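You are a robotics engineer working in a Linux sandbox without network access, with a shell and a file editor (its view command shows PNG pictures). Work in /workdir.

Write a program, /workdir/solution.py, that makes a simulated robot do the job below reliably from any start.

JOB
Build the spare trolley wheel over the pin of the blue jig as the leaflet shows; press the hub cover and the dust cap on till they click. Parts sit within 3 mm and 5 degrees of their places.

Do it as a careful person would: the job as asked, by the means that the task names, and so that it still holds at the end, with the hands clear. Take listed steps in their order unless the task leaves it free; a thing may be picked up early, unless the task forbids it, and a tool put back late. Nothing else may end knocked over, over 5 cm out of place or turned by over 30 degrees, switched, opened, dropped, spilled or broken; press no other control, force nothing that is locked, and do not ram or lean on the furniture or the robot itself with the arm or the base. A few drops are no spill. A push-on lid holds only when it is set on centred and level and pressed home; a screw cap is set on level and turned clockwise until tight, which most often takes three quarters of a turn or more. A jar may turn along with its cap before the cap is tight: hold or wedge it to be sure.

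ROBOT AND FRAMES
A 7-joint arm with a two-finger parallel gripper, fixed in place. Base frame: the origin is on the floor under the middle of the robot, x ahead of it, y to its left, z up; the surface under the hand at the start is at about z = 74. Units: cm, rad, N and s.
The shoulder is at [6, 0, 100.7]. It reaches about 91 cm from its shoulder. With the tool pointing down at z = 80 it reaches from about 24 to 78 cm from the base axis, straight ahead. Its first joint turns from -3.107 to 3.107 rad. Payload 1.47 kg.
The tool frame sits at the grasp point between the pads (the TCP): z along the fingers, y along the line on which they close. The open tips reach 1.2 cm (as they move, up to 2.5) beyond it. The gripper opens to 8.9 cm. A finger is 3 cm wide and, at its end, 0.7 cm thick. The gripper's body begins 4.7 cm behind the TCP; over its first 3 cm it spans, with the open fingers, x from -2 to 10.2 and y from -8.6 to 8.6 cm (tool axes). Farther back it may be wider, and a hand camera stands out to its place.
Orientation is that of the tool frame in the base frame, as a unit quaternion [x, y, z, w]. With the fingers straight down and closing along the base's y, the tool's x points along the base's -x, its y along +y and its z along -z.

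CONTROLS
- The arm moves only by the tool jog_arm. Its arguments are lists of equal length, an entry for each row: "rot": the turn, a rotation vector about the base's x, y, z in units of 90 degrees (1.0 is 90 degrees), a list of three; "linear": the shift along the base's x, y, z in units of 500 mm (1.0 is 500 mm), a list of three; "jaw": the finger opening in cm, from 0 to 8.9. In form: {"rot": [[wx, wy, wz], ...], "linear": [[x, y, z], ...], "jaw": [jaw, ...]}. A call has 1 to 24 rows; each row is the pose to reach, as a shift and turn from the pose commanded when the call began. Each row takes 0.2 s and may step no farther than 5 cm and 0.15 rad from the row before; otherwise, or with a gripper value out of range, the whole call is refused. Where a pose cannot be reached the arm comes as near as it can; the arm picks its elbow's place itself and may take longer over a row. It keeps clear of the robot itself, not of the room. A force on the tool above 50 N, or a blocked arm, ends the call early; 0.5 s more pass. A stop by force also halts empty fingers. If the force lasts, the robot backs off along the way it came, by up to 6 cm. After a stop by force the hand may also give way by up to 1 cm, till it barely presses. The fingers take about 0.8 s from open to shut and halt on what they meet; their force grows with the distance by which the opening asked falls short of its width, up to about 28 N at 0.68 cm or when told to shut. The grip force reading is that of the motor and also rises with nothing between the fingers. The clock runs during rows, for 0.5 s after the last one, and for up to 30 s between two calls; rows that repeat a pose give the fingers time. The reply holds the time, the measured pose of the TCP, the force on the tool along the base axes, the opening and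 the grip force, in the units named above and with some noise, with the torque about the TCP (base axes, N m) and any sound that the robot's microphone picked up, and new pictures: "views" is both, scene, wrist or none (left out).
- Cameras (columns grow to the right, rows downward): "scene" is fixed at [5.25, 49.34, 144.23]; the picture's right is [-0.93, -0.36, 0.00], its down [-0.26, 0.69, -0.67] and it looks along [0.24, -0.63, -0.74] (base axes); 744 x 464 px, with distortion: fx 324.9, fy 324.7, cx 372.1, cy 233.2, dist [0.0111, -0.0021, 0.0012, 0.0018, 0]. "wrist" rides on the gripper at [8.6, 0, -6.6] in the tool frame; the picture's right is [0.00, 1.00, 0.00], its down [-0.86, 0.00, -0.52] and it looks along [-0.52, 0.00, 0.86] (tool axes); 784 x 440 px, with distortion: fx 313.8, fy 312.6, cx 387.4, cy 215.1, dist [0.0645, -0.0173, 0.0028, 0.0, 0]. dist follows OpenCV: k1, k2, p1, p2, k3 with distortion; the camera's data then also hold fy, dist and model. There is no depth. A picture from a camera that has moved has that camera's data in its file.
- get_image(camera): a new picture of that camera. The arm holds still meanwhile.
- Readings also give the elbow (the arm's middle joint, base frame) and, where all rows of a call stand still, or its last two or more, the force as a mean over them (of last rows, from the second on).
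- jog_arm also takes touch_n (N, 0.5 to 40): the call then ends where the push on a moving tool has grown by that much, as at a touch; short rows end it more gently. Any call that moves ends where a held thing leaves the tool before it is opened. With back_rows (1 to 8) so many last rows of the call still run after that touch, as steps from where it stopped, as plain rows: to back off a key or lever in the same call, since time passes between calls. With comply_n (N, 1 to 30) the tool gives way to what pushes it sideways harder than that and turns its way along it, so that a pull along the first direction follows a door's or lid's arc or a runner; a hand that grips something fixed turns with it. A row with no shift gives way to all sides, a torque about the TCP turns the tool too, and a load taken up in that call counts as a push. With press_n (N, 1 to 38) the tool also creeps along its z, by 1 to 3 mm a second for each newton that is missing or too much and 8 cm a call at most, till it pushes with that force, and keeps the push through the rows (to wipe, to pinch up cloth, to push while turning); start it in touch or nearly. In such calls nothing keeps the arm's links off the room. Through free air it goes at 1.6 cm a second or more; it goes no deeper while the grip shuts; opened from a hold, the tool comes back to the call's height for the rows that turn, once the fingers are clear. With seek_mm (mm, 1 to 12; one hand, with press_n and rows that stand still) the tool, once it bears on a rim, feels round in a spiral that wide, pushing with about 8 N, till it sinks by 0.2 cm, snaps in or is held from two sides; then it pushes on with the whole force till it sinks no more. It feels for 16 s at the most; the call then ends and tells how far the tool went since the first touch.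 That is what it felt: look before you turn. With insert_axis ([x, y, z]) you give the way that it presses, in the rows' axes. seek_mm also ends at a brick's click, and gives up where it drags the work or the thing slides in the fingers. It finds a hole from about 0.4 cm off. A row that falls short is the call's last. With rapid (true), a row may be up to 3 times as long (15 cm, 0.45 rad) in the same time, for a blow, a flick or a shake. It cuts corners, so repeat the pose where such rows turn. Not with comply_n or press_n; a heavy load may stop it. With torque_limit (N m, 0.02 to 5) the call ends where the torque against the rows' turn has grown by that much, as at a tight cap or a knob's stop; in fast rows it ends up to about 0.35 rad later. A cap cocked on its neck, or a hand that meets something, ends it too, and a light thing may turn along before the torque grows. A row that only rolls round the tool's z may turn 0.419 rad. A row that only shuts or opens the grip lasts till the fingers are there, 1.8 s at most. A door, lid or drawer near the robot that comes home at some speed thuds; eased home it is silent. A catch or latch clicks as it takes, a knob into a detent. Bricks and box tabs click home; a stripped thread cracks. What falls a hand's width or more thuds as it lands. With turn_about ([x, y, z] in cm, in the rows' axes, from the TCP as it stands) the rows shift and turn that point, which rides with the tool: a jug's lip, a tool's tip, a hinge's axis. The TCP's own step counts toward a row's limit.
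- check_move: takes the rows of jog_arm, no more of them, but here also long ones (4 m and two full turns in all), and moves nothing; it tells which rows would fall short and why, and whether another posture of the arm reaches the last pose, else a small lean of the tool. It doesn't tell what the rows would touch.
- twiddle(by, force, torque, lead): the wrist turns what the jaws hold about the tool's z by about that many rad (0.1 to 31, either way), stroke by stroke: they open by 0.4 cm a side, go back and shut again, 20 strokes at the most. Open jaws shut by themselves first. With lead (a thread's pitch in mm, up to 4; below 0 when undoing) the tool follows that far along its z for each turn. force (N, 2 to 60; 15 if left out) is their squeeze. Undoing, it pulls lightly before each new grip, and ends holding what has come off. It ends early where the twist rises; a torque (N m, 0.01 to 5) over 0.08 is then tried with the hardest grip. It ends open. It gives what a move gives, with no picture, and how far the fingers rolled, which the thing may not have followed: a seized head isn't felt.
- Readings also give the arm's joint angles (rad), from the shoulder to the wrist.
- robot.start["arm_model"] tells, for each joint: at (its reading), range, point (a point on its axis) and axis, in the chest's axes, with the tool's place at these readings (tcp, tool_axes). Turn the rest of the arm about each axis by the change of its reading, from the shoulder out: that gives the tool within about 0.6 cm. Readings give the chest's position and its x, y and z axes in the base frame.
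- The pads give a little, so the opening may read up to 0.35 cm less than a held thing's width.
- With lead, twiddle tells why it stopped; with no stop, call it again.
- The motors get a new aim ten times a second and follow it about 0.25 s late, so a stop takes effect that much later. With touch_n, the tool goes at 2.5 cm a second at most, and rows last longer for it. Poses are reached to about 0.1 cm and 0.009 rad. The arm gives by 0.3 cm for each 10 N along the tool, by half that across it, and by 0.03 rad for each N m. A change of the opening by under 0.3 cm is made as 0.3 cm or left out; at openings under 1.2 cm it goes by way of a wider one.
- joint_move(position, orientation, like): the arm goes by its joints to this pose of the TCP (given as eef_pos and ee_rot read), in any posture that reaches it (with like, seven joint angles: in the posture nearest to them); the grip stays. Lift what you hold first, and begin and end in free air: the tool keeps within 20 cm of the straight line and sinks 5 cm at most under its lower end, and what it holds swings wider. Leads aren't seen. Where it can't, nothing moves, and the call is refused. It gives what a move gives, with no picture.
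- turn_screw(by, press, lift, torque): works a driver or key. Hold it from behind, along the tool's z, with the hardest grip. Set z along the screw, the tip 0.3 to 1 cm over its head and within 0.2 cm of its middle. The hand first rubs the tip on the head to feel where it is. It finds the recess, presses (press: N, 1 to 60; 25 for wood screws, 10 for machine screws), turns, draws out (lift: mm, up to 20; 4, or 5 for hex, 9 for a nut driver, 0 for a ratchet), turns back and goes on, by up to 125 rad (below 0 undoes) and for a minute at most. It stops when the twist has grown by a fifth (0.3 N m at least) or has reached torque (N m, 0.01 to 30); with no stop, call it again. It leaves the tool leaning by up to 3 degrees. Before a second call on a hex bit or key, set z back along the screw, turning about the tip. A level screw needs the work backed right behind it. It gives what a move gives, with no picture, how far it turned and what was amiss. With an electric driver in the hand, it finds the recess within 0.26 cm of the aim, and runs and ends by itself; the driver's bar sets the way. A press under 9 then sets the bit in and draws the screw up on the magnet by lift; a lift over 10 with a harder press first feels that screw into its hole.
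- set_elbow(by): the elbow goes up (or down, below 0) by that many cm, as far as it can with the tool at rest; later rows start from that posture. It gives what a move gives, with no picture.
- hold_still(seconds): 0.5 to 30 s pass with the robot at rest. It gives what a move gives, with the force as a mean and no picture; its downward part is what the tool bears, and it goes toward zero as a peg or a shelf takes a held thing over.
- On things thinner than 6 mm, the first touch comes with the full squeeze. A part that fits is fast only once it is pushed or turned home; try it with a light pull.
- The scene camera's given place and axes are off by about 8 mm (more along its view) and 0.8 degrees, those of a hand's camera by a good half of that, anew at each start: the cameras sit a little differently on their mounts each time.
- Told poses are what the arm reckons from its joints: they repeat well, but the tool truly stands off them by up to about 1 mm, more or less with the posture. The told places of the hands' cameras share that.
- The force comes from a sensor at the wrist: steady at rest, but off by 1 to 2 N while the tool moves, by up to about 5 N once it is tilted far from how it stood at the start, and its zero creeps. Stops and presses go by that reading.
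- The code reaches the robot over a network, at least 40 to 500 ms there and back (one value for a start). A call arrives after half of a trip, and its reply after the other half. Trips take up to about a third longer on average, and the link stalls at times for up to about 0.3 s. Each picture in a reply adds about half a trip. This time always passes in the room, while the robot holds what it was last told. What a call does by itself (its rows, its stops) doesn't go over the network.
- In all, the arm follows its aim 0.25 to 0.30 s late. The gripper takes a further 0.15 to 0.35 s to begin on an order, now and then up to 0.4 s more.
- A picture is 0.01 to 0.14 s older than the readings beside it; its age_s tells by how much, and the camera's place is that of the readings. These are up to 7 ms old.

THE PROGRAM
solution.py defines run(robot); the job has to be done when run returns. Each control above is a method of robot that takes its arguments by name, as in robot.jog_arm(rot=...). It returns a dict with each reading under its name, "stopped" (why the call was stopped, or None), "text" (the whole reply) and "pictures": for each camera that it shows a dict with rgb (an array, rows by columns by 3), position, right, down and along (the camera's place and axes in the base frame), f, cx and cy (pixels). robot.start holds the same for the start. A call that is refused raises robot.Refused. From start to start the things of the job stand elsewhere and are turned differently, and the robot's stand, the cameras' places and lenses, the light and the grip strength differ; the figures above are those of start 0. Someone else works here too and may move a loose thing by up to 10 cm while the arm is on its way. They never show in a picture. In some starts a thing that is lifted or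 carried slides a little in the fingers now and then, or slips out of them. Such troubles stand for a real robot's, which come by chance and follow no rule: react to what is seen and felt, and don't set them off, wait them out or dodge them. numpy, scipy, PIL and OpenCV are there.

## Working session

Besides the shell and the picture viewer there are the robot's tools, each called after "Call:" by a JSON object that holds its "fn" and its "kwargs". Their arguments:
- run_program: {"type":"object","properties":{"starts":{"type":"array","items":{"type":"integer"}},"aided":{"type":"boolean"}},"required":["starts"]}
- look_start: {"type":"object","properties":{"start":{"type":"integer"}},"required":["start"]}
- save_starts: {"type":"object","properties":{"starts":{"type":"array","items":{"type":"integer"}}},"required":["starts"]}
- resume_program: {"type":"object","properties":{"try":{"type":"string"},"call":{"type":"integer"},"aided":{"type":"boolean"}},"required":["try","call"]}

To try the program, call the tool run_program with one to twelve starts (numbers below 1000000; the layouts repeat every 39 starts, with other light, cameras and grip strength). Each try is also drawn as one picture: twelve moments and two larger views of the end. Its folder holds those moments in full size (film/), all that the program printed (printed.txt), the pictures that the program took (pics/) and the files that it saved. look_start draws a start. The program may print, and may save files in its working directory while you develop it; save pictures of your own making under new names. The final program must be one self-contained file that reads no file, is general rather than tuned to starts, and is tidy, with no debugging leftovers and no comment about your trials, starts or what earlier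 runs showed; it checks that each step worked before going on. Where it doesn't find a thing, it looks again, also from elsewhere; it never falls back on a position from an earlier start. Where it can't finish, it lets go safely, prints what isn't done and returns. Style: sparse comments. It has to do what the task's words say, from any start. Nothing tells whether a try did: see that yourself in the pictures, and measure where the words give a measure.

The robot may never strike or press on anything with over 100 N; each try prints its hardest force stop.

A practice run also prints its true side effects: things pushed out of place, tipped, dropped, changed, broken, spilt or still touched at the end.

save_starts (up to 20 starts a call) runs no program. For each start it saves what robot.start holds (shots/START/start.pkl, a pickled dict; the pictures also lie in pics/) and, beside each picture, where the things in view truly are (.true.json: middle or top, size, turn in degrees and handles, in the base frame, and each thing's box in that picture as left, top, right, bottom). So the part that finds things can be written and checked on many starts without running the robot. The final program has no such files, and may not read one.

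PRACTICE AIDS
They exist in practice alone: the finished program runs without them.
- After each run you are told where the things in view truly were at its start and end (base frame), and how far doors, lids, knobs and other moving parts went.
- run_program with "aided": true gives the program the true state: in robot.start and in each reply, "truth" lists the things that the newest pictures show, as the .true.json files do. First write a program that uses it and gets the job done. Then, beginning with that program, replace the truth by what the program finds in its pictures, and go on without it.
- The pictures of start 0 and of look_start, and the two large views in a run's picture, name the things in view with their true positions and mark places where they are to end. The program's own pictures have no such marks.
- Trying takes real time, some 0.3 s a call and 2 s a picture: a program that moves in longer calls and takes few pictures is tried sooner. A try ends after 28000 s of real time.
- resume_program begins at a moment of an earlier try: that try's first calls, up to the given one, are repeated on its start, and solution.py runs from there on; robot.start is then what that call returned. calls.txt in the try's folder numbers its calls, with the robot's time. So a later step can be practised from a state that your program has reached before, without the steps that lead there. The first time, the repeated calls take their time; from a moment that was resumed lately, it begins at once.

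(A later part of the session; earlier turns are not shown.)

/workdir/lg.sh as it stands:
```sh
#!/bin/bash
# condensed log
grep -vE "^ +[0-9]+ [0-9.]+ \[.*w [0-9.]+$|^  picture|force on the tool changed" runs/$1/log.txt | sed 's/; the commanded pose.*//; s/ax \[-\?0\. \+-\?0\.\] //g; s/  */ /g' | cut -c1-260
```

Call:
{"fn": "run_program", "kwargs": {"starts": [164,165,166,168,180,183,186,187,188,189,192,194], "aided": true}}

```text
start 164: the program ran to its end; ended at 449 s after 271 calls; force stops 0; side effects: none; picture: runs/025_start164/film.png
truly, at the start (base frame, cm): axle sleeve middle [67.2, 5.6, 77.7], turned -122.0 degrees; ball bearing middle [72.7, -19.9, 74.5], turned 16.0 degrees; spacer tube middle [73.1, 13.5, 75.3], turned -56.0 degrees; hub dish middle [68.8, 27.7, 75.5], turned 163.0 degrees; wheel tyre middle [51.1, 24.4, 75.2], turned 176.0 degrees; ball bearing middle [69.3, -7.7, 74.5], turned -62.0 degrees; hub cover middle [50.2, 4.8, 75.3], turned -23.0 degrees; dust cap middle [48.5, -8.4, 74.6], turned 7.0 degrees; cable carton middle [49.5, -20.8, 74.8], turned -93.0 degrees; ink carton middle [36.0, -20.6, 74.9], turned -86.0 degrees; flat brown box left side middle [42.8, -28.8, 74.1], turned to 0.0 degrees (shut 90.0, open 0.0); flat brown box left back ear middle [52.0, -28.8, 74.1], turned to 0.0 degrees (shut 90.0, open 0.0); flat brown box left front ear middle [33.6, -28.8, 74.1], turned to -0.0 degrees (shut 90.0, open 0.0); flat brown box left lid wing middle [61.0, -29.9, 74.1], turned to 0.0 degrees (shut 90.0, open 0.0); peg block middle [67.2, 5.6, 75.3], turned -122.0 degrees; flat brown box middle [42.8, -41.0, 74.1], turned -90.0 degrees
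truly, at the end (base frame, cm): axle sleeve middle [60.5, 11.0, 77.8], turned -59.0 degrees; ball bearing middle [60.4, 11.0, 79.3], turned 83.0 degrees; wheel tyre middle [60.4, 11.0, 77.1], turned 175.0 degrees; hub cover middle [60.4, 11.0, 78.5], turned -2.0 degrees; dust cap middle [60.4, 11.0, 79.6], turned 29.0 degrees; peg block middle [67.2, 5.6, 75.3], turned -122.0 degrees; wheel leaflet middle [89.7, 21.3, 87.3], turned -91.0 degrees; retaining ring middle [60.2, 43.0, 74.6], turned 90.0 degrees; thumb nut middle [67.2, 43.2, 74.8], turned 90.0 degrees; retaining ring middle [53.0, 43.3, 74.6], turned 90.0 degrees; cable carton middle [49.5, -20.8, 74.8], turned -93.0 degrees; thumb nut middle [74.0, 42.8, 74.8], turned 90.0 degrees
truly, parts that move: flat brown box left side turns from 90 (shut) to 0 (open) degrees: 0 at the start, 0 to 0 on the way, 0 at the end; flat brown box left back ear turns from 90 (shut) to 0 (open) degrees: 0 at the start, 0 to 0 on the way, 0 at the end; flat brown box left front ear turns from 90 (shut) to 0 (open) degrees: -0 at the start, -0 to -0 on the way, -0 at the end; flat brown box left lid wing turns from 90 (shut) to 0 (open) degrees: 0 at the start, 0 to 0 on the way, 0 at the end; flat brown box lid flap turns from 90 (shut) to 0 (open) degrees: 0 at the start, 0 to 0 on the way, 0 at the end; flat brown box lid turns from 90 (shut) to 0 (open) degrees: -0 at the start, -0 to -0 on the way, -0 at the end; flat brown box back wall turns from 90 (shut) to 0 (open) degrees: -0 at the start, -0 to -0 on the way, -0 at the end
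The wheel is built.

start 165: the program ran to its end; ended at 472 s after 314 calls; force stops 0; side effects: none; picture: runs/025_start165/film.png
truly, at the start (base frame, cm): axle sleeve middle [71.5, -7.0, 77.7], turned -122.0 degrees; ball bearing middle [74.2, 19.9, 74.5], turned 159.0 degrees; spacer tube middle [72.8, 8.5, 75.3], turned 20.0 degrees; hub dish middle [77.5, 33.1, 75.5], turned -77.0 degrees; wheel tyre middle [46.6, 25.3, 75.2], turned 2.0 degrees; ball bearing middle [53.7, 6.2, 74.5], turned -93.0 degrees; hub cover middle [56.2, -4.6, 75.3], turned -141.0 degrees; dust cap middle [76.5, -17.0, 74.6], turned -9.0 degrees; peg block middle [71.5, -7.0, 75.3], turned -122.0 degrees; cable carton middle [54.5, -20.8, 74.8], turned -93.0 degrees; ink carton middle [41.0, -20.6, 74.9], turned -86.0 degrees
truly, at the end (base frame, cm): axle sleeve middle [65.5, 11.0, 77.7], turned -45.0 degrees; wheel tyre middle [65.5, 11.0, 77.1], turned -3.0 degrees; hub cover middle [65.5, 11.0, 78.5], turned -110.0 degrees; dust cap middle [65.5, 11.0, 79.6], turned 15.0 degrees; peg block middle [71.5, -7.0, 75.3], turned -122.0 degrees; wheel leaflet middle [96.5, 20.5, 87.3], turned -88.0 degrees; retaining ring middle [65.2, 43.0, 74.6], turned 90.0 degrees; thumb nut middle [72.2, 43.2, 74.8], turned 90.0 degrees; retaining ring middle [58.0, 43.3, 74.6], turned 90.0 degrees; cable carton middle [54.5, -20.8, 74.8], turned -93.0 degrees; thumb nut middle [79.0, 42.8, 74.8], turned 90.0 degrees
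truly, parts that move: flat brown box left back ear turns from 90 (shut) to 0 (open) degrees: 0 at the start, 0 to 0 on the way, 0 at the end; flat brown box left lid wing turns from 90 (shut) to 0 (open) degrees: 0 at the start, 0 to 0 on the way, 0 at the end; flat brown box left side turns from 90 (shut) to 0 (open) degrees: 0 at the start, 0 to 0 on the way, 0 at the end; flat brown box left front ear turns from 90 (shut) to 0 (open) degrees: -0 at the start, -0 to -0 on the way, -0 at the end; flat brown box lid flap turns from 90 (shut) to 0 (open) degrees: 0 at the start, 0 to 0 on the way, 0 at the end; flat brown box lid turns from 90 (shut) to 0 (open) degrees: -0 at the start, -0 to -0 on the way, -0 at the end; flat brown box back wall turns from 90 (shut) to 0 (open) degrees: -0 at the start, -0 to -0 on the way, -0 at the end
The wheel is built.

start 166: the program ran to its end; ended at 442 s after 300 calls; force stops 0; side effects: none; picture: runs/025_start166/film.png
truly, at the start (base frame, cm): axle sleeve middle [65.8, 4.0, 77.7], turned -98.0 degrees; ball bearing middle [78.0, 12.9, 74.5], turned 3.0 degrees; spacer tube middle [59.8, 1.9, 75.3], turned -151.0 degrees; hub dish middle [71.2, 23.1, 75.5], turned -87.0 degrees; wheel tyre middle [50.0, 29.6, 75.2], turned -170.0 degrees; ball bearing middle [69.6, 12.2, 74.5], turned 110.0 degrees; hub cover middle [47.0, 11.7, 75.3], turned -129.0 degrees; dust cap middle [57.5, -5.2, 74.6], turned -46.0 degrees
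truly, at the end (base frame, cm): axle sleeve middle [60.5, 11.0, 77.7], turned -66.0 degrees; wheel tyre middle [60.4, 11.0, 77.1], turned 171.0 degrees; hub cover middle [60.4, 10.9, 78.5], turned -128.0 degrees; dust cap middle [60.4, 10.9, 79.6], turned -29.0 degrees; peg block middle [65.8, 4.0, 75.3], turned -98.0 degrees; wheel leaflet middle [92.3, 17.3, 87.3], turned -90.0 degrees; retaining ring middle [60.2, 43.0, 74.6], turned 90.0 degrees; thumb nut middle [67.2, 43.2, 74.8], turned 90.0 degrees; retaining ring middle [53.0, 43.3, 74.6], turned 90.0 degrees; cable carton middle [49.5, -20.8, 74.8], turned -93.0 degrees; thumb nut middle [74.0, 42.8, 74.8], turned 90.0 degrees
truly, parts that move: flat brown box left back ear turns from 90 (shut) to 0 (open) degrees: 0 at the start, 0 to 0 on the way, 0 at the end; flat brown box left lid wing turns from 90 (shut) to 0 (open) degrees: 0 at the start, 0 to 0 on the way, 0 at the end; flat brown box left side turns from 90 (shut) to 0 (open) degrees: 0 at the start, 0 to 0 on the way, 0 at the end; flat brown box lid turns from 90 (shut) to 0 (open) degrees: -0 at the start, -0 to -0 on the way, -0 at the end; flat brown box left front ear turns from 90 (shut) to 0 (open) degrees: -0 at the start, -0 to -0 on the way, -0 at the end; flat brown box back wall turns from 90 (shut) to 0 (open) degrees: -0 at the start, -0 to -0 on the way, -0 at the end
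The wheel is built.

start 168: the program ran to its end; ended at 513 s after 279 calls; force stops 0; side effects: none; picture: runs/025_start168/film.png
truly, at the start (base frame, cm): axle sleeve middle [63.3, -5.1, 77.7], turned -67.0 degrees; ball bearing middle [48.9, 35.4, 74.5], turned -114.0 degrees; spacer tube middle [52.3, 0.8, 75.3], turned 72.0 degrees; hub dish middle [64.7, 22.0, 75.5], turned 166.0 degrees; wheel tyre middle [41.4, 23.7, 75.2], turned 103.0 degrees; ball bearing middle [62.2, 2.2, 74.5], turned -41.0 degrees; hub cover middle [50.9, -10.3, 75.3], turned -90.0 degrees; dust cap middle [43.1, 10.1, 74.6], turned -7.0 degrees; peg block middle [63.3, -5.1, 75.3], turned -67.0 degrees; cable carton middle [44.5, -20.8, 74.8], turned -93.0 degrees; ink carton middle [31.0, -20.6, 74.9], turned -86.0 degrees; flat brown box left back ear middle [47.0, -28.8, 74.1], turned to 0.0 degrees (shut 90.0, open 0.0); flat brown box left side middle [37.8, -28.8, 74.1], turned to 0.0 degrees (shut 90.0, open 0.0)
truly, at the end (base frame, cm): axle sleeve middle [55.5, 11.0, 77.8], turned 17.0 degrees; wheel tyre middle [55.4, 11.0, 77.1], turned 90.0 degrees; hub cover middle [55.4, 11.0, 78.5], turned -56.0 degrees; dust cap middle [55.4, 11.0, 79.6], turned -10.0 degrees; peg block middle [63.3, -5.2, 75.3], turned -67.0 degrees; wheel leaflet middle [85.5, 8.6, 87.3], turned -88.0 degrees; retaining ring middle [55.2, 43.0, 74.6], turned 90.0 degrees; thumb nut middle [62.2, 43.2, 74.8], turned 90.0 degrees; retaining ring middle [48.0, 43.3, 74.6], turned 90.0 degrees; cable carton middle [44.5, -20.8, 74.8], turned -93.0 degrees; thumb nut middle [69.0, 42.8, 74.8], turned 90.0 degrees
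truly, parts that move: flat brown box left back ear turns from 90 (shut) to 0 (open) degrees: 0 at the start, 0 to 0 on the way, 0 at the end; flat brown box left side turns from 90 (shut) to 0 (open) degrees: 0 at the start, 0 to 0 on the way, 0 at the end; flat brown box left lid wing turns from 90 (shut) to 0 (open) degrees: 0 at the start, 0 to 0 on the way, 0 at the end; flat brown box lid turns from 90 (shut) to 0 (open) degrees: -0 at the start, -0 to -0 on the way, -0 at the end; flat brown box lid flap turns from 90 (shut) to 0 (open) degrees: 0 at the start, 0 to 0 on the way, 0 at the end; flat brown box left front ear turns from 90 (shut) to 0 (open) degrees: -0 at the start, -0 to -0 on the way, -0 at the end; flat brown box back wall turns from 90 (shut) to 0 (open) degrees: -0 at the start, -0 to -0 on the way, -0 at the end
The wheel is built.

start 180: the program ran to its end; ended at 440 s after 291 calls; force stops 0; side effects: none; picture: runs/025_start180/film.png
truly, at the start (base frame, cm): axle sleeve middle [78.2, -0.4, 77.7], turned -60.0 degrees; ball bearing middle [75.6, 6.6, 74.5], turned 107.0 degrees; spacer tube middle [75.8, 22.4, 75.3], turned 121.0 degrees; hub dish middle [69.8, 31.9, 75.5], turned 64.0 degrees; wheel tyre middle [54.2, 32.1, 75.2], turned 179.0 degrees; ball bearing middle [72.9, 13.2, 74.5], turned 152.0 degrees; hub cover middle [58.7, 0.5, 75.3], turned -13.0 degrees; dust cap middle [67.8, -14.7, 74.6], turned -129.0 degrees; ink carton middle [41.0, -15.6, 74.9], turned -86.0 degrees; cable carton middle [54.5, -15.8, 74.8], turned -93.0 degrees; flat brown box left front ear middle [38.6, -23.8, 74.1], turned to -0.0 degrees (shut 90.0, open 0.0); flat brown box left side middle [47.8,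 -23.8, 74.1], turned to 0.0 degrees (shut 90.0, open 0.0)
truly, at the end (base frame, cm): axle sleeve middle [65.5, 16.0, 77.8], turned 3.0 degrees; ball bearing middle [65.4, 16.0, 79.4], turned 173.0 degrees; wheel tyre middle [65.4, 15.9, 77.1], turned 165.0 degrees; hub cover middle [65.4, 15.9, 78.5], turned 6.0 degrees; dust cap middle [65.4, 15.9, 79.6], turned -103.0 degrees; peg block middle [78.2, -0.4, 75.3], turned -60.0 degrees; wheel leaflet middle [96.0, 9.9, 87.3], turned -92.0 degrees; retaining ring middle [65.2, 48.0, 74.6], turned 90.0 degrees; thumb nut middle [72.2, 48.2, 74.8], turned 90.0 degrees; retaining ring middle [58.0, 48.3, 74.6], turned 90.0 degrees; cable carton middle [54.5, -15.8, 74.8], turned -93.0 degrees; thumb nut middle [79.0, 47.8, 74.8], turned 90.0 degrees
truly, parts that move: flat brown box left front ear turns from 90 (shut) to 0 (open) degrees: -0 at the start, -0 to -0 on the way, -0 at the end; flat brown box left side turns from 90 (shut) to 0 (open) degrees: 0 at the start, 0 to 0 on the way, 0 at the end; flat brown box left back ear turns from 90 (shut) to 0 (open) degrees: 0 at the start, 0 to 0 on the way, 0 at the end; flat brown box left lid wing turns from 90 (shut) to 0 (open) degrees: 0 at the start, 0 to 0 on the way, 0 at the end; flat brown box back wall turns from 90 (shut) to 0 (open) degrees: -0 at the start, -0 to -0 on the way, -0 at the end; flat brown box lid turns from 90 (shut) to 0 (open) degrees: -0 at the start, -0 to -0 on the way, -0 at the end; flat brown box lid flap turns from 90 (shut) to 0 (open) degrees: 0 at the start, 0 to 0 on the way, 0 at the end
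The wheel is built.

start 183: the program ran to its end; ended at 463 s after 265 calls; force stops 0; side effects: none; picture: runs/025_start183/film.png
truly, at the start (base frame, cm): axle sleeve middle [65.7, 10.4, 77.7], turned -56.0 degrees; ball bearing middle [58.1, 2.5, 74.5], turned -48.0 degrees; spacer tube middle [56.2, -6.4, 75.3], turned 20.0 degrees; hub dish middle [65.1, 26.9, 75.5], turned -51.0 degrees; wheel tyre middle [42.3, 29.3, 75.2], turned -165.0 degrees; ball bearing middle [70.2, 39.8, 74.5], turned -29.0 degrees; hub cover middle [44.5, 5.1, 75.3], turned 101.0 degrees; dust cap middle [70.1, -8.8, 74.6], turned 180.0 degrees; cable carton middle [44.5, -15.8, 74.8], turned -93.0 degrees; ink carton middle [31.0, -15.6, 74.9], turned -86.0 degrees; flat brown box left back ear middle [47.0, -23.9, 74.1], turned to 0.0 degrees (shut 90.0, open 0.0); flat brown box left side middle [37.8, -23.8, 74.1], turned to 0.0 degrees (shut 90.0, open 0.0); flat brown box left lid wing middle [56.0, -24.9, 74.1], turned to 0.0 degrees (shut 90.0, open 0.0); flat brown box left front ear middle [28.6, -23.8, 74.1], turned to -0.0 degrees (shut 90.0, open 0.0); peg block middle [65.7, 10.4, 75.3], turned -56.0 degrees; flat brown box back wall middle [47.0, -36.0, 74.1], turned to -0.0 degrees (shut 90.0, open 0.0)
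truly, at the end (base frame, cm): axle sleeve middle [55.5, 16.0, 77.7], turned -40.0 degrees; wheel tyre middle [55.4, 16.0, 77.1], turned 176.0 degrees; hub cover middle [55.4, 16.0, 78.5], turned 113.0 degrees; dust cap middle [55.4, 16.0, 79.6], turned -154.0 degrees; peg block middle [65.7, 10.4, 75.3], turned -56.0 degrees; wheel leaflet middle [85.7, 19.3, 87.3], turned -94.0 degrees; retaining ring middle [55.2, 48.0, 74.6], turned 90.0 degrees; thumb nut middle [62.2, 48.2, 74.8], turned 90.0 degrees; retaining ring middle [48.0, 48.3, 74.6], turned 90.0 degrees; cable carton middle [44.5, -15.8, 74.8], turned -93.0 degrees; thumb nut middle [69.0, 47.8, 74.8], turned 90.0 degrees
truly, parts that move: flat brown box left back ear turns from 90 (shut) to 0 (open) degrees: 0 at the start, 0 to 0 on the way, 0 at the end; flat brown box left side turns from 90 (shut) to 0 (open) degrees: 0 at the start, 0 to 0 on the way, 0 at the end; flat brown box left lid wing turns from 90 (shut) to 0 (open) degrees: 0 at the start, 0 to 0 on the way, 0 at the end; flat brown box left front ear turns from 90 (shut) to 0 (open) degrees: -0 at the start, -0 to -0 on the way, -0 at the end; flat brown box back wall turns from 90 (shut) to 0 (open) degrees: -0 at the start, -0 to -0 on the way, -0 at the end; flat brown box lid turns from 90 (shut) to 0 (open) degrees: -0 at the start, -0 to -0 on the way, -0 at the end; flat brown box lid flap turns from 90 (shut) to 0 (open) degrees: 0 at the start, 0 to 0 on the way, 0 at the end
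The wheel is built.

start 186: the program ran to its end; ended at 365 s after 250 calls; force stops 1, the hardest at 50 N; side effects: none; picture: runs/025_start186/film.png
truly, at the start (base frame, cm): axle sleeve middle [75.9, 2.1, 77.7], turned -91.0 degrees; ball bearing middle [66.8, 21.4, 74.5], turned -3.0 degrees; spacer tube middle [76.0, 20.6, 75.3], turned -5.0 degrees; hub dish middle [74.6, 31.9, 75.5], turned -94.0 degrees; wheel tyre middle [52.8, 24.4, 75.2], turned -17.0 degrees; ball bearing middle [67.7, 1.3, 74.5], turned -72.0 degrees; hub cover middle [51.9, 0.2, 75.3], turned -24.0 degrees; dust cap middle [63.5, -13.9, 74.6], turned 65.0 degrees; retaining ring middle [53.0, 43.3, 74.6], turned 90.0 degrees; retaining ring middle [52.5, 50.5, 74.6], turned 90.0 degrees; retaining ring middle [60.2, 43.0, 74.6], turned 90.0 degrees
truly, at the end (base frame, cm): axle sleeve middle [60.5, 11.0, 77.7], turned -59.0 degrees; wheel tyre middle [60.4, 11.0, 77.1], turned -31.0 degrees; ball bearing middle [60.5, 11.0, 79.3], turned -16.0 degrees; hub cover middle [60.4, 11.1, 78.5], turned -12.0 degrees; dust cap middle [60.4, 11.1, 79.6], turned 90.0 degrees; peg block middle [75.9, 2.1, 75.3], turned -91.0 degrees; wheel leaflet middle [91.7, 9.5, 87.3], turned -91.0 degrees; retaining ring middle [60.2, 43.0, 74.6], turned 90.0 degrees; thumb nut middle [67.2, 43.2, 74.8], turned 90.0 degrees; retaining ring middle [53.0, 43.3, 74.6], turned 90.0 degrees; cable carton middle [49.5, -20.8, 74.8], turned -93.0 degrees; thumb nut middle [74.0, 42.8, 74.8], turned 90.0 degrees
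truly, parts that move: flat brown box left back ear turns from 90 (shut) to 0 (open) degrees: 0 at the start, 0 to 0 on the way, 0 at the end; flat brown box left lid wing turns from 90 (shut) to 0 (open) degrees: 0 at the start, 0 to 0 on the way, 0 at the end; flat brown box left side turns from 90 (shut) to 0 (open) degrees: 0 at the start, 0 to 0 on the way, 0 at the end; flat brown box left front ear turns from 90 (shut) to 0 (open) degrees: -0 at the start, -0 to -0 on the way, -0 at the end; flat brown box lid flap turns from 90 (shut) to 0 (open) degrees: 0 at the start, 0 to 0 on the way, 0 at the end; flat brown box lid turns from 90 (shut) to 0 (open) degrees: -0 at the start, -0 to -0 on the way, -0 at the end
The wheel is built.

start 187: the program ran to its end; ended at 491 s after 325 calls; force stops 0; side effects: none; picture: runs/025_start187/film.png
truly, at the start (base frame, cm): axle sleeve middle [66.3, -6.9, 77.7], turned -117.0 degrees; ball bearing middle [67.6, 7.8, 74.5], turned 165.0 degrees; spacer tube middle [51.6, 11.4, 75.3], turned 142.0 degrees; hub dish middle [67.4, 21.6, 75.5], turned -109.0 degrees; wheel tyre middle [52.5, 23.5, 75.2], turned -90.0 degrees; ball bearing middle [37.7, 6.6, 74.5], turned -171.0 degrees; hub cover middle [47.1, -7.3, 75.3], turned -80.0 degrees; dust cap middle [47.3, 5.0, 74.6], turned 169.0 degrees; cable carton middle [44.5, -25.8, 74.8], turned -93.0 degrees; peg block middle [66.3, -6.9, 75.3], turned -117.0 degrees; ink carton middle [31.0, -25.6, 74.9], turned -86.0 degrees; flat brown box left side middle [37.8, -33.8, 74.1], turned to 0.0 degrees (shut 90.0, open 0.0); flat brown box left back ear middle [47.0, -33.8, 74.1], turned to 0.0 degrees (shut 90.0, open 0.0)
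truly, at the end (base frame, cm): axle sleeve middle [55.5, 6.0, 77.8], turned -90.0 degrees; wheel tyre middle [55.4, 6.0, 77.1], turned -86.0 degrees; hub cover middle [55.4, 6.0, 78.5], turned -39.0 degrees; dust cap middle [55.4, 6.0, 79.6], turned -166.0 degrees; peg block middle [66.3, -6.9, 75.3], turned -117.0 degrees; wheel leaflet middle [86.7, 11.5, 87.3], turned -91.0 degrees; retaining ring middle [55.2, 38.0, 74.6], turned 90.0 degrees; thumb nut middle [62.2, 38.2, 74.8], turned 90.0 degrees; retaining ring middle [48.0, 38.3, 74.6], turned 90.0 degrees; cable carton middle [44.5, -25.8, 74.8], turned -93.0 degrees; thumb nut middle [69.0, 37.8, 74.8], turned 90.0 degrees
truly, parts that move: flat brown box left side turns from 90 (shut) to 0 (open) degrees: 0 at the start, 0 to 0 on the way, 0 at the end; flat brown box left back ear turns from 90 (shut) to 0 (open) degrees: 0 at the start, 0 to 0 on the way, 0 at the end; flat brown box left front ear turns from 90 (shut) to 0 (open) degrees: -0 at the start, -0 to -0 on the way, -0 at the end; flat brown box left lid wing turns from 90 (shut) to 0 (open) degrees: 0 at the start, 0 to 0 on the way, 0 at the end; flat brown box lid flap turns from 90 (shut) to 0 (open) degrees: 0 at the start, 0 to 0 on the way, 0 at the end; flat brown box lid turns from 90 (shut) to 0 (open) degrees: -0 at the start, -0 to -0 on the way, -0 at the end
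The wheel is built.

start 188: the program ran to its end; ended at 409 s after 267 calls; force stops 0; side effects: none; picture: runs/025_start188/film.png
truly, at the start (base frame, cm): axle sleeve middle [70.2, 8.0, 77.7], turned -66.0 degrees; ball bearing middle [69.1, -3.0, 74.5], turned -63.0 degrees; spacer tube middle [58.0, -11.7, 75.3], turned -174.0 degrees; hub dish middle [65.7, 24.7, 75.5], turned 146.0 degrees; wheel tyre middle [49.1, 37.2, 75.2], turned 12.0 degrees; ball bearing middle [50.9, -2.8, 74.5], turned -161.0 degrees; hub cover middle [39.0, 12.7, 75.3], turned -92.0 degrees; dust cap middle [62.2, 10.0, 74.6], turned 166.0 degrees; cable carton middle [44.5, -10.8, 74.8], turned -93.0 degrees; ink carton middle [31.0, -10.6, 74.9], turned -86.0 degrees; peg block middle [70.2, 8.0, 75.3], turned -66.0 degrees; flat brown box left side middle [37.8, -18.8, 74.1], turned to 0.0 degrees (shut 90.0, open 0.0); flat brown box left back ear middle [47.0, -18.8, 74.1], turned to 0.0 degrees (shut 90.0, open 0.0); flat brown box left front ear middle [28.6, -18.8, 74.1], turned to -0.0 degrees (shut 90.0, open 0.0)
truly, at the end (base frame, cm): axle sleeve middle [55.5, 21.0, 77.8], turned -42.0 degrees; ball bearing middle [55.4, 21.0, 79.3], turned -29.0 degrees; wheel tyre middle [55.4, 20.9, 77.1], turned -5.0 degrees; hub cover middle [55.4, 21.0, 78.5], turned -89.0 degrees; dust cap middle [55.4, 21.0, 79.6], turned -170.0 degrees; peg block middle [70.2, 8.0, 75.3], turned -66.0 degrees; wheel leaflet middle [86.8, 17.7, 87.3], turned -89.0 degrees; retaining ring middle [55.2, 53.0, 74.6], turned 90.0 degrees; thumb nut middle [62.2, 53.2, 74.8], turned 90.0 degrees; retaining ring middle [48.0, 53.3, 74.6], turned 90.0 degrees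; cable carton middle [44.5, -10.8, 74.8], turned -93.0 degrees; thumb nut middle [69.0, 52.8, 74.8], turned 90.0 degrees
truly, parts that move: flat brown box left side turns from 90 (shut) to 0 (open) degrees: 0 at the start, 0 to 0 on the way, 0 at the end; flat brown box left back ear turns from 90 (shut) to 0 (open) degrees: 0 at the start, 0 to 0 on the way, 0 at the end; flat brown box left front ear turns from 90 (shut) to 0 (open) degrees: -0 at the start, -0 to -0 on the way, -0 at the end; flat brown box left lid wing turns from 90 (shut) to 0 (open) degrees: 0 at the start, 0 to 0 on the way, 0 at the end; flat brown box lid turns from 90 (shut) to 0 (open) degrees: -0 at the start, -0 to -0 on the way, -0 at the end; flat brown box lid flap turns from 90 (shut) to 0 (open) degrees: 0 at the start, 0 to 0 on the way, 0 at the end; flat brown box back wall turns from 90 (shut) to 0 (open) degrees: -0 at the start, -0 to -0 on the way, -0 at the end
The wheel is built.

start 189: the program ran to its end; ended at 527 s after 297 calls; force stops 0; side effects: none; picture: runs/025_start189/film.png
truly, at the start (base frame, cm): axle sleeve middle [70.1, 6.6, 77.7], turned -121.0 degrees; ball bearing middle [53.5, 9.2, 74.5], turned -141.0 degrees; spacer tube middle [59.5, 6.5, 75.3], turned 7.0 degrees; hub dish middle [70.6, 23.2, 75.5], turned -6.0 degrees; wheel tyre middle [43.7, 27.6, 75.2], turned -103.0 degrees; ball bearing middle [45.1, 10.9, 74.5], turned -147.0 degrees; hub cover middle [43.4, -3.3, 75.3], turned 30.0 degrees; dust cap middle [63.6, -1.8, 74.6], turned 113.0 degrees; retaining ring middle [53.0, 48.3, 74.6], turned 90.0 degrees
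truly, at the end (base frame, cm): axle sleeve middle [60.5, 16.0, 77.7], turned -47.0 degrees; wheel tyre middle [60.4, 16.1, 77.1], turned -120.0 degrees; hub cover middle [60.4, 16.0, 78.5], turned 54.0 degrees; dust cap middle [60.4, 16.0, 79.6], turned 131.0 degrees; peg block middle [70.1, 6.6, 75.3], turned -121.0 degrees; wheel leaflet middle [90.0, 16.8, 87.3], turned -91.0 degrees; retaining ring middle [60.2, 48.0, 74.6], turned 90.0 degrees; thumb nut middle [67.2, 48.2, 74.8], turned 90.0 degrees; retaining ring middle [53.0, 48.3, 74.6], turned 90.0 degrees; cable carton middle [49.5, -15.8, 74.8], turned -93.0 degrees; thumb nut middle [74.0, 47.8, 74.8], turned 90.0 degrees
truly, parts that move: flat brown box left back ear turns from 90 (shut) to 0 (open) degrees: 0 at the start, 0 to 0 on the way, 0 at the end; flat brown box left lid wing turns from 90 (shut) to 0 (open) degrees: 0 at the start, 0 to 0 on the way, 0 at the end; flat brown box left side turns from 90 (shut) to 0 (open) degrees: 0 at the start, 0 to 0 on the way, 0 at the end; flat brown box left front ear turns from 90 (shut) to 0 (open) degrees: -0 at the start, -0 to -0 on the way, -0 at the end; flat brown box lid turns from 90 (shut) to 0 (open) degrees: -0 at the start, -0 to -0 on the way, -0 at the end
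The wheel is built.

start 192: the program ran to its end; ended at 362 s after 231 calls; force stops 0; side effects: none; picture: runs/025_start192/film.png
truly, at the start (base frame, cm): axle sleeve middle [71.4, 11.1, 77.7], turned -61.0 degrees; ball bearing middle [59.3, 12.5, 74.5], turned -91.0 degrees; spacer tube middle [40.1, 18.2, 75.3], turned 150.0 degrees; hub dish middle [67.0, 42.0, 75.5], turned 98.0 degrees; wheel tyre middle [42.1, 33.8, 75.2], turned -36.0 degrees; ball bearing middle [59.1, 4.0, 74.5], turned 110.0 degrees; hub cover middle [48.1, 5.4, 75.3], turned 54.0 degrees; dust cap middle [64.3, 24.1, 74.6], turned -62.0 degrees; retaining ring middle [48.0, 53.3, 74.6], turned 90.0 degrees; retaining ring middle [55.2, 53.0, 74.6], turned 90.0 degrees; retaining ring middle [47.5, 60.5, 74.6], turned 90.0 degrees; retaining ring middle [54.8, 60.3, 74.6], turned 90.0 degrees; thumb nut middle [62.2, 53.2, 74.8], turned 90.0 degrees
truly, at the end (base frame, cm): axle sleeve middle [55.5, 21.0, 77.7], turned -48.0 degrees; spacer tube middle [55.5, 21.0, 77.5], turned 98.0 degrees; hub dish middle [55.5, 21.0, 76.7], turned 86.0 degrees; wheel tyre middle [55.5, 21.0, 77.1], turned -58.0 degrees; ball bearing middle [59.1, 4.0, 74.5], turned 110.0 degrees; hub cover middle [51.0, 15.0, 77.8], turned 63.0 degrees; dust cap middle [67.2, 18.8, 74.6], turned -62.0 degrees; thumb nut middle [62.2, 53.2, 74.8], turned 90.0 degrees; retaining ring middle [55.2, 53.0, 74.6], turned 90.0 degrees; thumb nut middle [69.0, 52.8, 74.8], turned 90.0 degrees; wheel leaflet middle [86.8, 16.3, 87.3], turned -88.0 degrees; retaining ring middle [48.0, 53.3, 74.6], turned 90.0 degrees; peg block middle [71.4, 11.1, 75.3], turned -61.0 degrees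; retaining ring middle [62.0, 60.4, 74.6], turned 90.0 degrees; steel ball middle [69.5, 60.3, 75.9], turned 90.0 degrees; retaining ring middle [54.8, 60.3, 74.6], turned 90.0 degrees
truly, parts that move: flat brown box left back ear turns from 90 (shut) to 0 (open) degrees: 0 at the start, 0 to 0 on the way, 0 at the end; flat brown box left side turns from 90 (shut) to 0 (open) degrees: 0 at the start, 0 to 0 on the way, 0 at the end; flat brown box left front ear turns from 90 (shut) to 0 (open) degrees: -0 at the start, -0 to -0 on the way, -0 at the end; flat brown box left lid wing turns from 90 (shut) to 0 (open) degrees: 0 at the start, 0 to 0 on the way, 0 at the end; flat brown box lid flap turns from 90 (shut) to 0 (open) degrees: 0 at the start, 0 to 0 on the way, 0 at the end; flat brown box back wall turns from 90 (shut) to 0 (open) degrees: -0 at the start, -0 to -0 on the way, -0 at the end; flat brown box lid turns from 90 (shut) to 0 (open) degrees: -0 at the start, -0 to -0 on the way, -0 at the end
Not done: the cover was not found; the cover is not fitted; the bearing is not fitted; the cap is not fitted

start 194: the program ran to its end; ended at 468 s after 301 calls; force stops 0; side effects: none; picture: runs/025_start194/film.png
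truly, at the start (base frame, cm): axle sleeve middle [74.5, 17.1, 77.7], turned -125.0 degrees; ball bearing middle [65.2, 10.6, 74.5], turned 72.0 degrees; spacer tube middle [60.7, -0.8, 75.3], turned 146.0 degrees; hub dish middle [64.4, 33.8, 75.5], turned -11.0 degrees; wheel tyre middle [45.7, 40.4, 75.2], turned 14.0 degrees; ball bearing middle [67.6, -7.5, 74.5], turned -144.0 degrees; hub cover middle [50.3, 2.7, 75.3], turned 167.0 degrees; dust cap middle [52.6, 25.7, 74.6], turned 89.0 degrees; ink carton middle [36.0, -10.6, 74.9], turned -86.0 degrees
truly, at the end (base frame, cm): axle sleeve middle [60.5, 21.0, 77.7], turned -28.0 degrees; wheel tyre middle [60.5, 20.9, 77.1], turned -8.0 degrees; hub cover middle [60.5, 21.0, 78.5], turned -173.0 degrees; dust cap middle [60.5, 21.0, 79.6], turned 135.0 degrees; peg block middle [74.5, 17.1, 75.3], turned -125.0 degrees; wheel leaflet middle [91.9, 23.1, 87.3], turned -89.0 degrees; retaining ring middle [60.2, 53.0, 74.6], turned 90.0 degrees; thumb nut middle [67.2, 53.2, 74.8], turned 90.0 degrees; retaining ring middle [53.0, 53.3, 74.6], turned 90.0 degrees; cable carton middle [49.5, -10.8, 74.8], turned -93.0 degrees; thumb nut middle [74.0, 52.8, 74.8], turned 90.0 degrees
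truly, parts that move: flat brown box left back ear turns from 90 (shut) to 0 (open) degrees: 0 at the start, 0 to 0 on the way, 0 at the end; flat brown box left lid wing turns from 90 (shut) to 0 (open) degrees: 0 at the start, 0 to 0 on the way, 0 at the end; flat brown box left side turns from 90 (shut) to 0 (open) degrees: 0 at the start, 0 to 0 on the way, 0 at the end; flat brown box lid flap turns from 90 (shut) to 0 (open) degrees: 0 at the start, 0 to 0 on the way, 0 at the end; flat brown box lid turns from 90 (shut) to 0 (open) degrees: -0 at the start, -0 to -0 on the way, -0 at the end; flat brown box left front ear turns from 90 (shut) to 0 (open) degrees: -0 at the start, -0 to -0 on the way, -0 at the end; flat brown box back wall turns from 90 (shut) to 0 (open) degrees: -0 at the start, -0 to -0 on the way, -0 at the end
The wheel is built.
```

```bash
cd /workdir && python ev2.py 025 | cut -c1-200; ./lg.sh 025_start192 | sed -n '/STEP cover 0/,$p' | cut -c1-220 | head -40;  grep -A16 "STEP cover 0" runs/025_start192/log.txt | cut -c1-150
```

```text
tart164 T448.8  >> ok
tart165 T471.8 slee:slid[-0.2 -0. -0.2] tip1 m0.66 >> ok
tart166 T441.7 dish:hover0.05 | dish:try1 >> ok
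tart168 T512.9  >> ok
tart180 T439.6 bear:hover0.37 >> ok
tart183 T462.8 spac:hover0.34 >> ok
tart186 T365.1 bear:STOP@211 | cap:slid[-0. -0.1 -0.2] tip5 m0.47 | cap:err[ 0.04 -0.04 -0.16]/0 >> ok
tart187 T490.9 bear:SLIP [53.94 5.81 82.96]@56 | bear:insp m0.08 | bear:try1 | spac:room cap@146 | bear:insp m0.27 >> ok
tart188 T409.1  >> ok
tart189 T527.3 spac:hover0.00 | spac:try1 >> ok
tart192 T361.8 spac:hover0.00 | spac:try1 | dish:room cap@161 | cove:SLIP [50.77 18.45 83.02]@211 | cove:try1 >> Not done: the cover was not found; the cover is not fitted; the bearing is not fitted; 
tart194 T467.5 dish:room cap@148 >> ok
STEP cover 0
close 0.58 cover [48.18 5.37 74.05] m 0.47
hover cover [48.15 5.4 74.1 ] ax [ 0. -0.] m 0.54 lean 0.00 ('TRUE', ([48.1, 5.4, 75.3], 0, 54.0))
 211 317.7 [50.72 18.43 87.12] F [-0.2 -0.2 0. ] w 0.28 stopped in row 5: the held thing left the tool
NOTE SLIP [50.77 18.45 83.02]
STEP cover 1
loose spacer [79. 34.] 0.22; spacer [67. 58.] 0.22; spacer [86. 25.] 0.20; cap [67. 19.] 0.91; bearing [59. 4.] 0.66; bearing [62. 53.] 0.26; bearing [69. 53.] 0.23; cover [84. 16.] 0.21;
loose spacer [79. 34.] 0.22; spacer [67. 58.] 0.22; spacer [86. 25.] 0.20; cap [67. 19.] 0.91; bearing [59. 4.] 0.66; bearing [62. 53.] 0.26; bearing [69. 53.] 0.23;
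loose spacer [79. 34.] 0.22; spacer [67. 58.] 0.22; spacer [86. 25.] 0.20; cap [67. 19.] 0.91; bearing [59. 4.] 0.66; bearing [62. 53.] 0.26; bearing [69. 53.] 0.23;
STEP cover 0
    201 306.4 [48.47  5.37 88.09] F [-0.7  0.   0.2] w 8.83
  picture 44
close 0.58 cover [48.18  5.37 74.05] ax [0. 0.] m 0.47
    203 308.0 [48.12  5.31 86.98] F [0.  0.2 0.1] w 5.96
    204 309.2 [48.18  5.32 80.49] F [0.2 0.  0.2] w 5.96
  picture 45
hover cover [48.15  5.4  74.1 ] ax [ 0. -0.] m 0.54 lean 0.00 ('TRUE', ([48.1, 5.4, 75.3], 0, 54.0))
    206 310.1 [48.17  5.31 80.52] F [-0.4 -0.1 -0.2] w 5.96
    207 311.9 [48.11  5.33 78.17] F [-0.2 -0.1  0. ] w 5.96
    208 313.8 [48.11  5.35 78.2 ] F [-0.25  0.    0.08] w 4.28
    209 315.0 [48.16  5.39 80.15] F [ 0.  -0.2 -0.6] w 4.28
    210 316.1 [48.08  5.35 87.12] F [-0.1  0.4 -0.6] w 4.28
    211 317.7 [50.72 18.43 87.12] F [-0.2 -0.2  0. ] w 0.28 stopped in row 5: the held thing left the tool; the commanded pose is now the measured one
NOTE SLIP [50.77 18.45 83.02]
    212 318.9 [50.72 18.46 87.06] F [-0.24  0.05 -0.08] w 1.47
STEP cover 1
```

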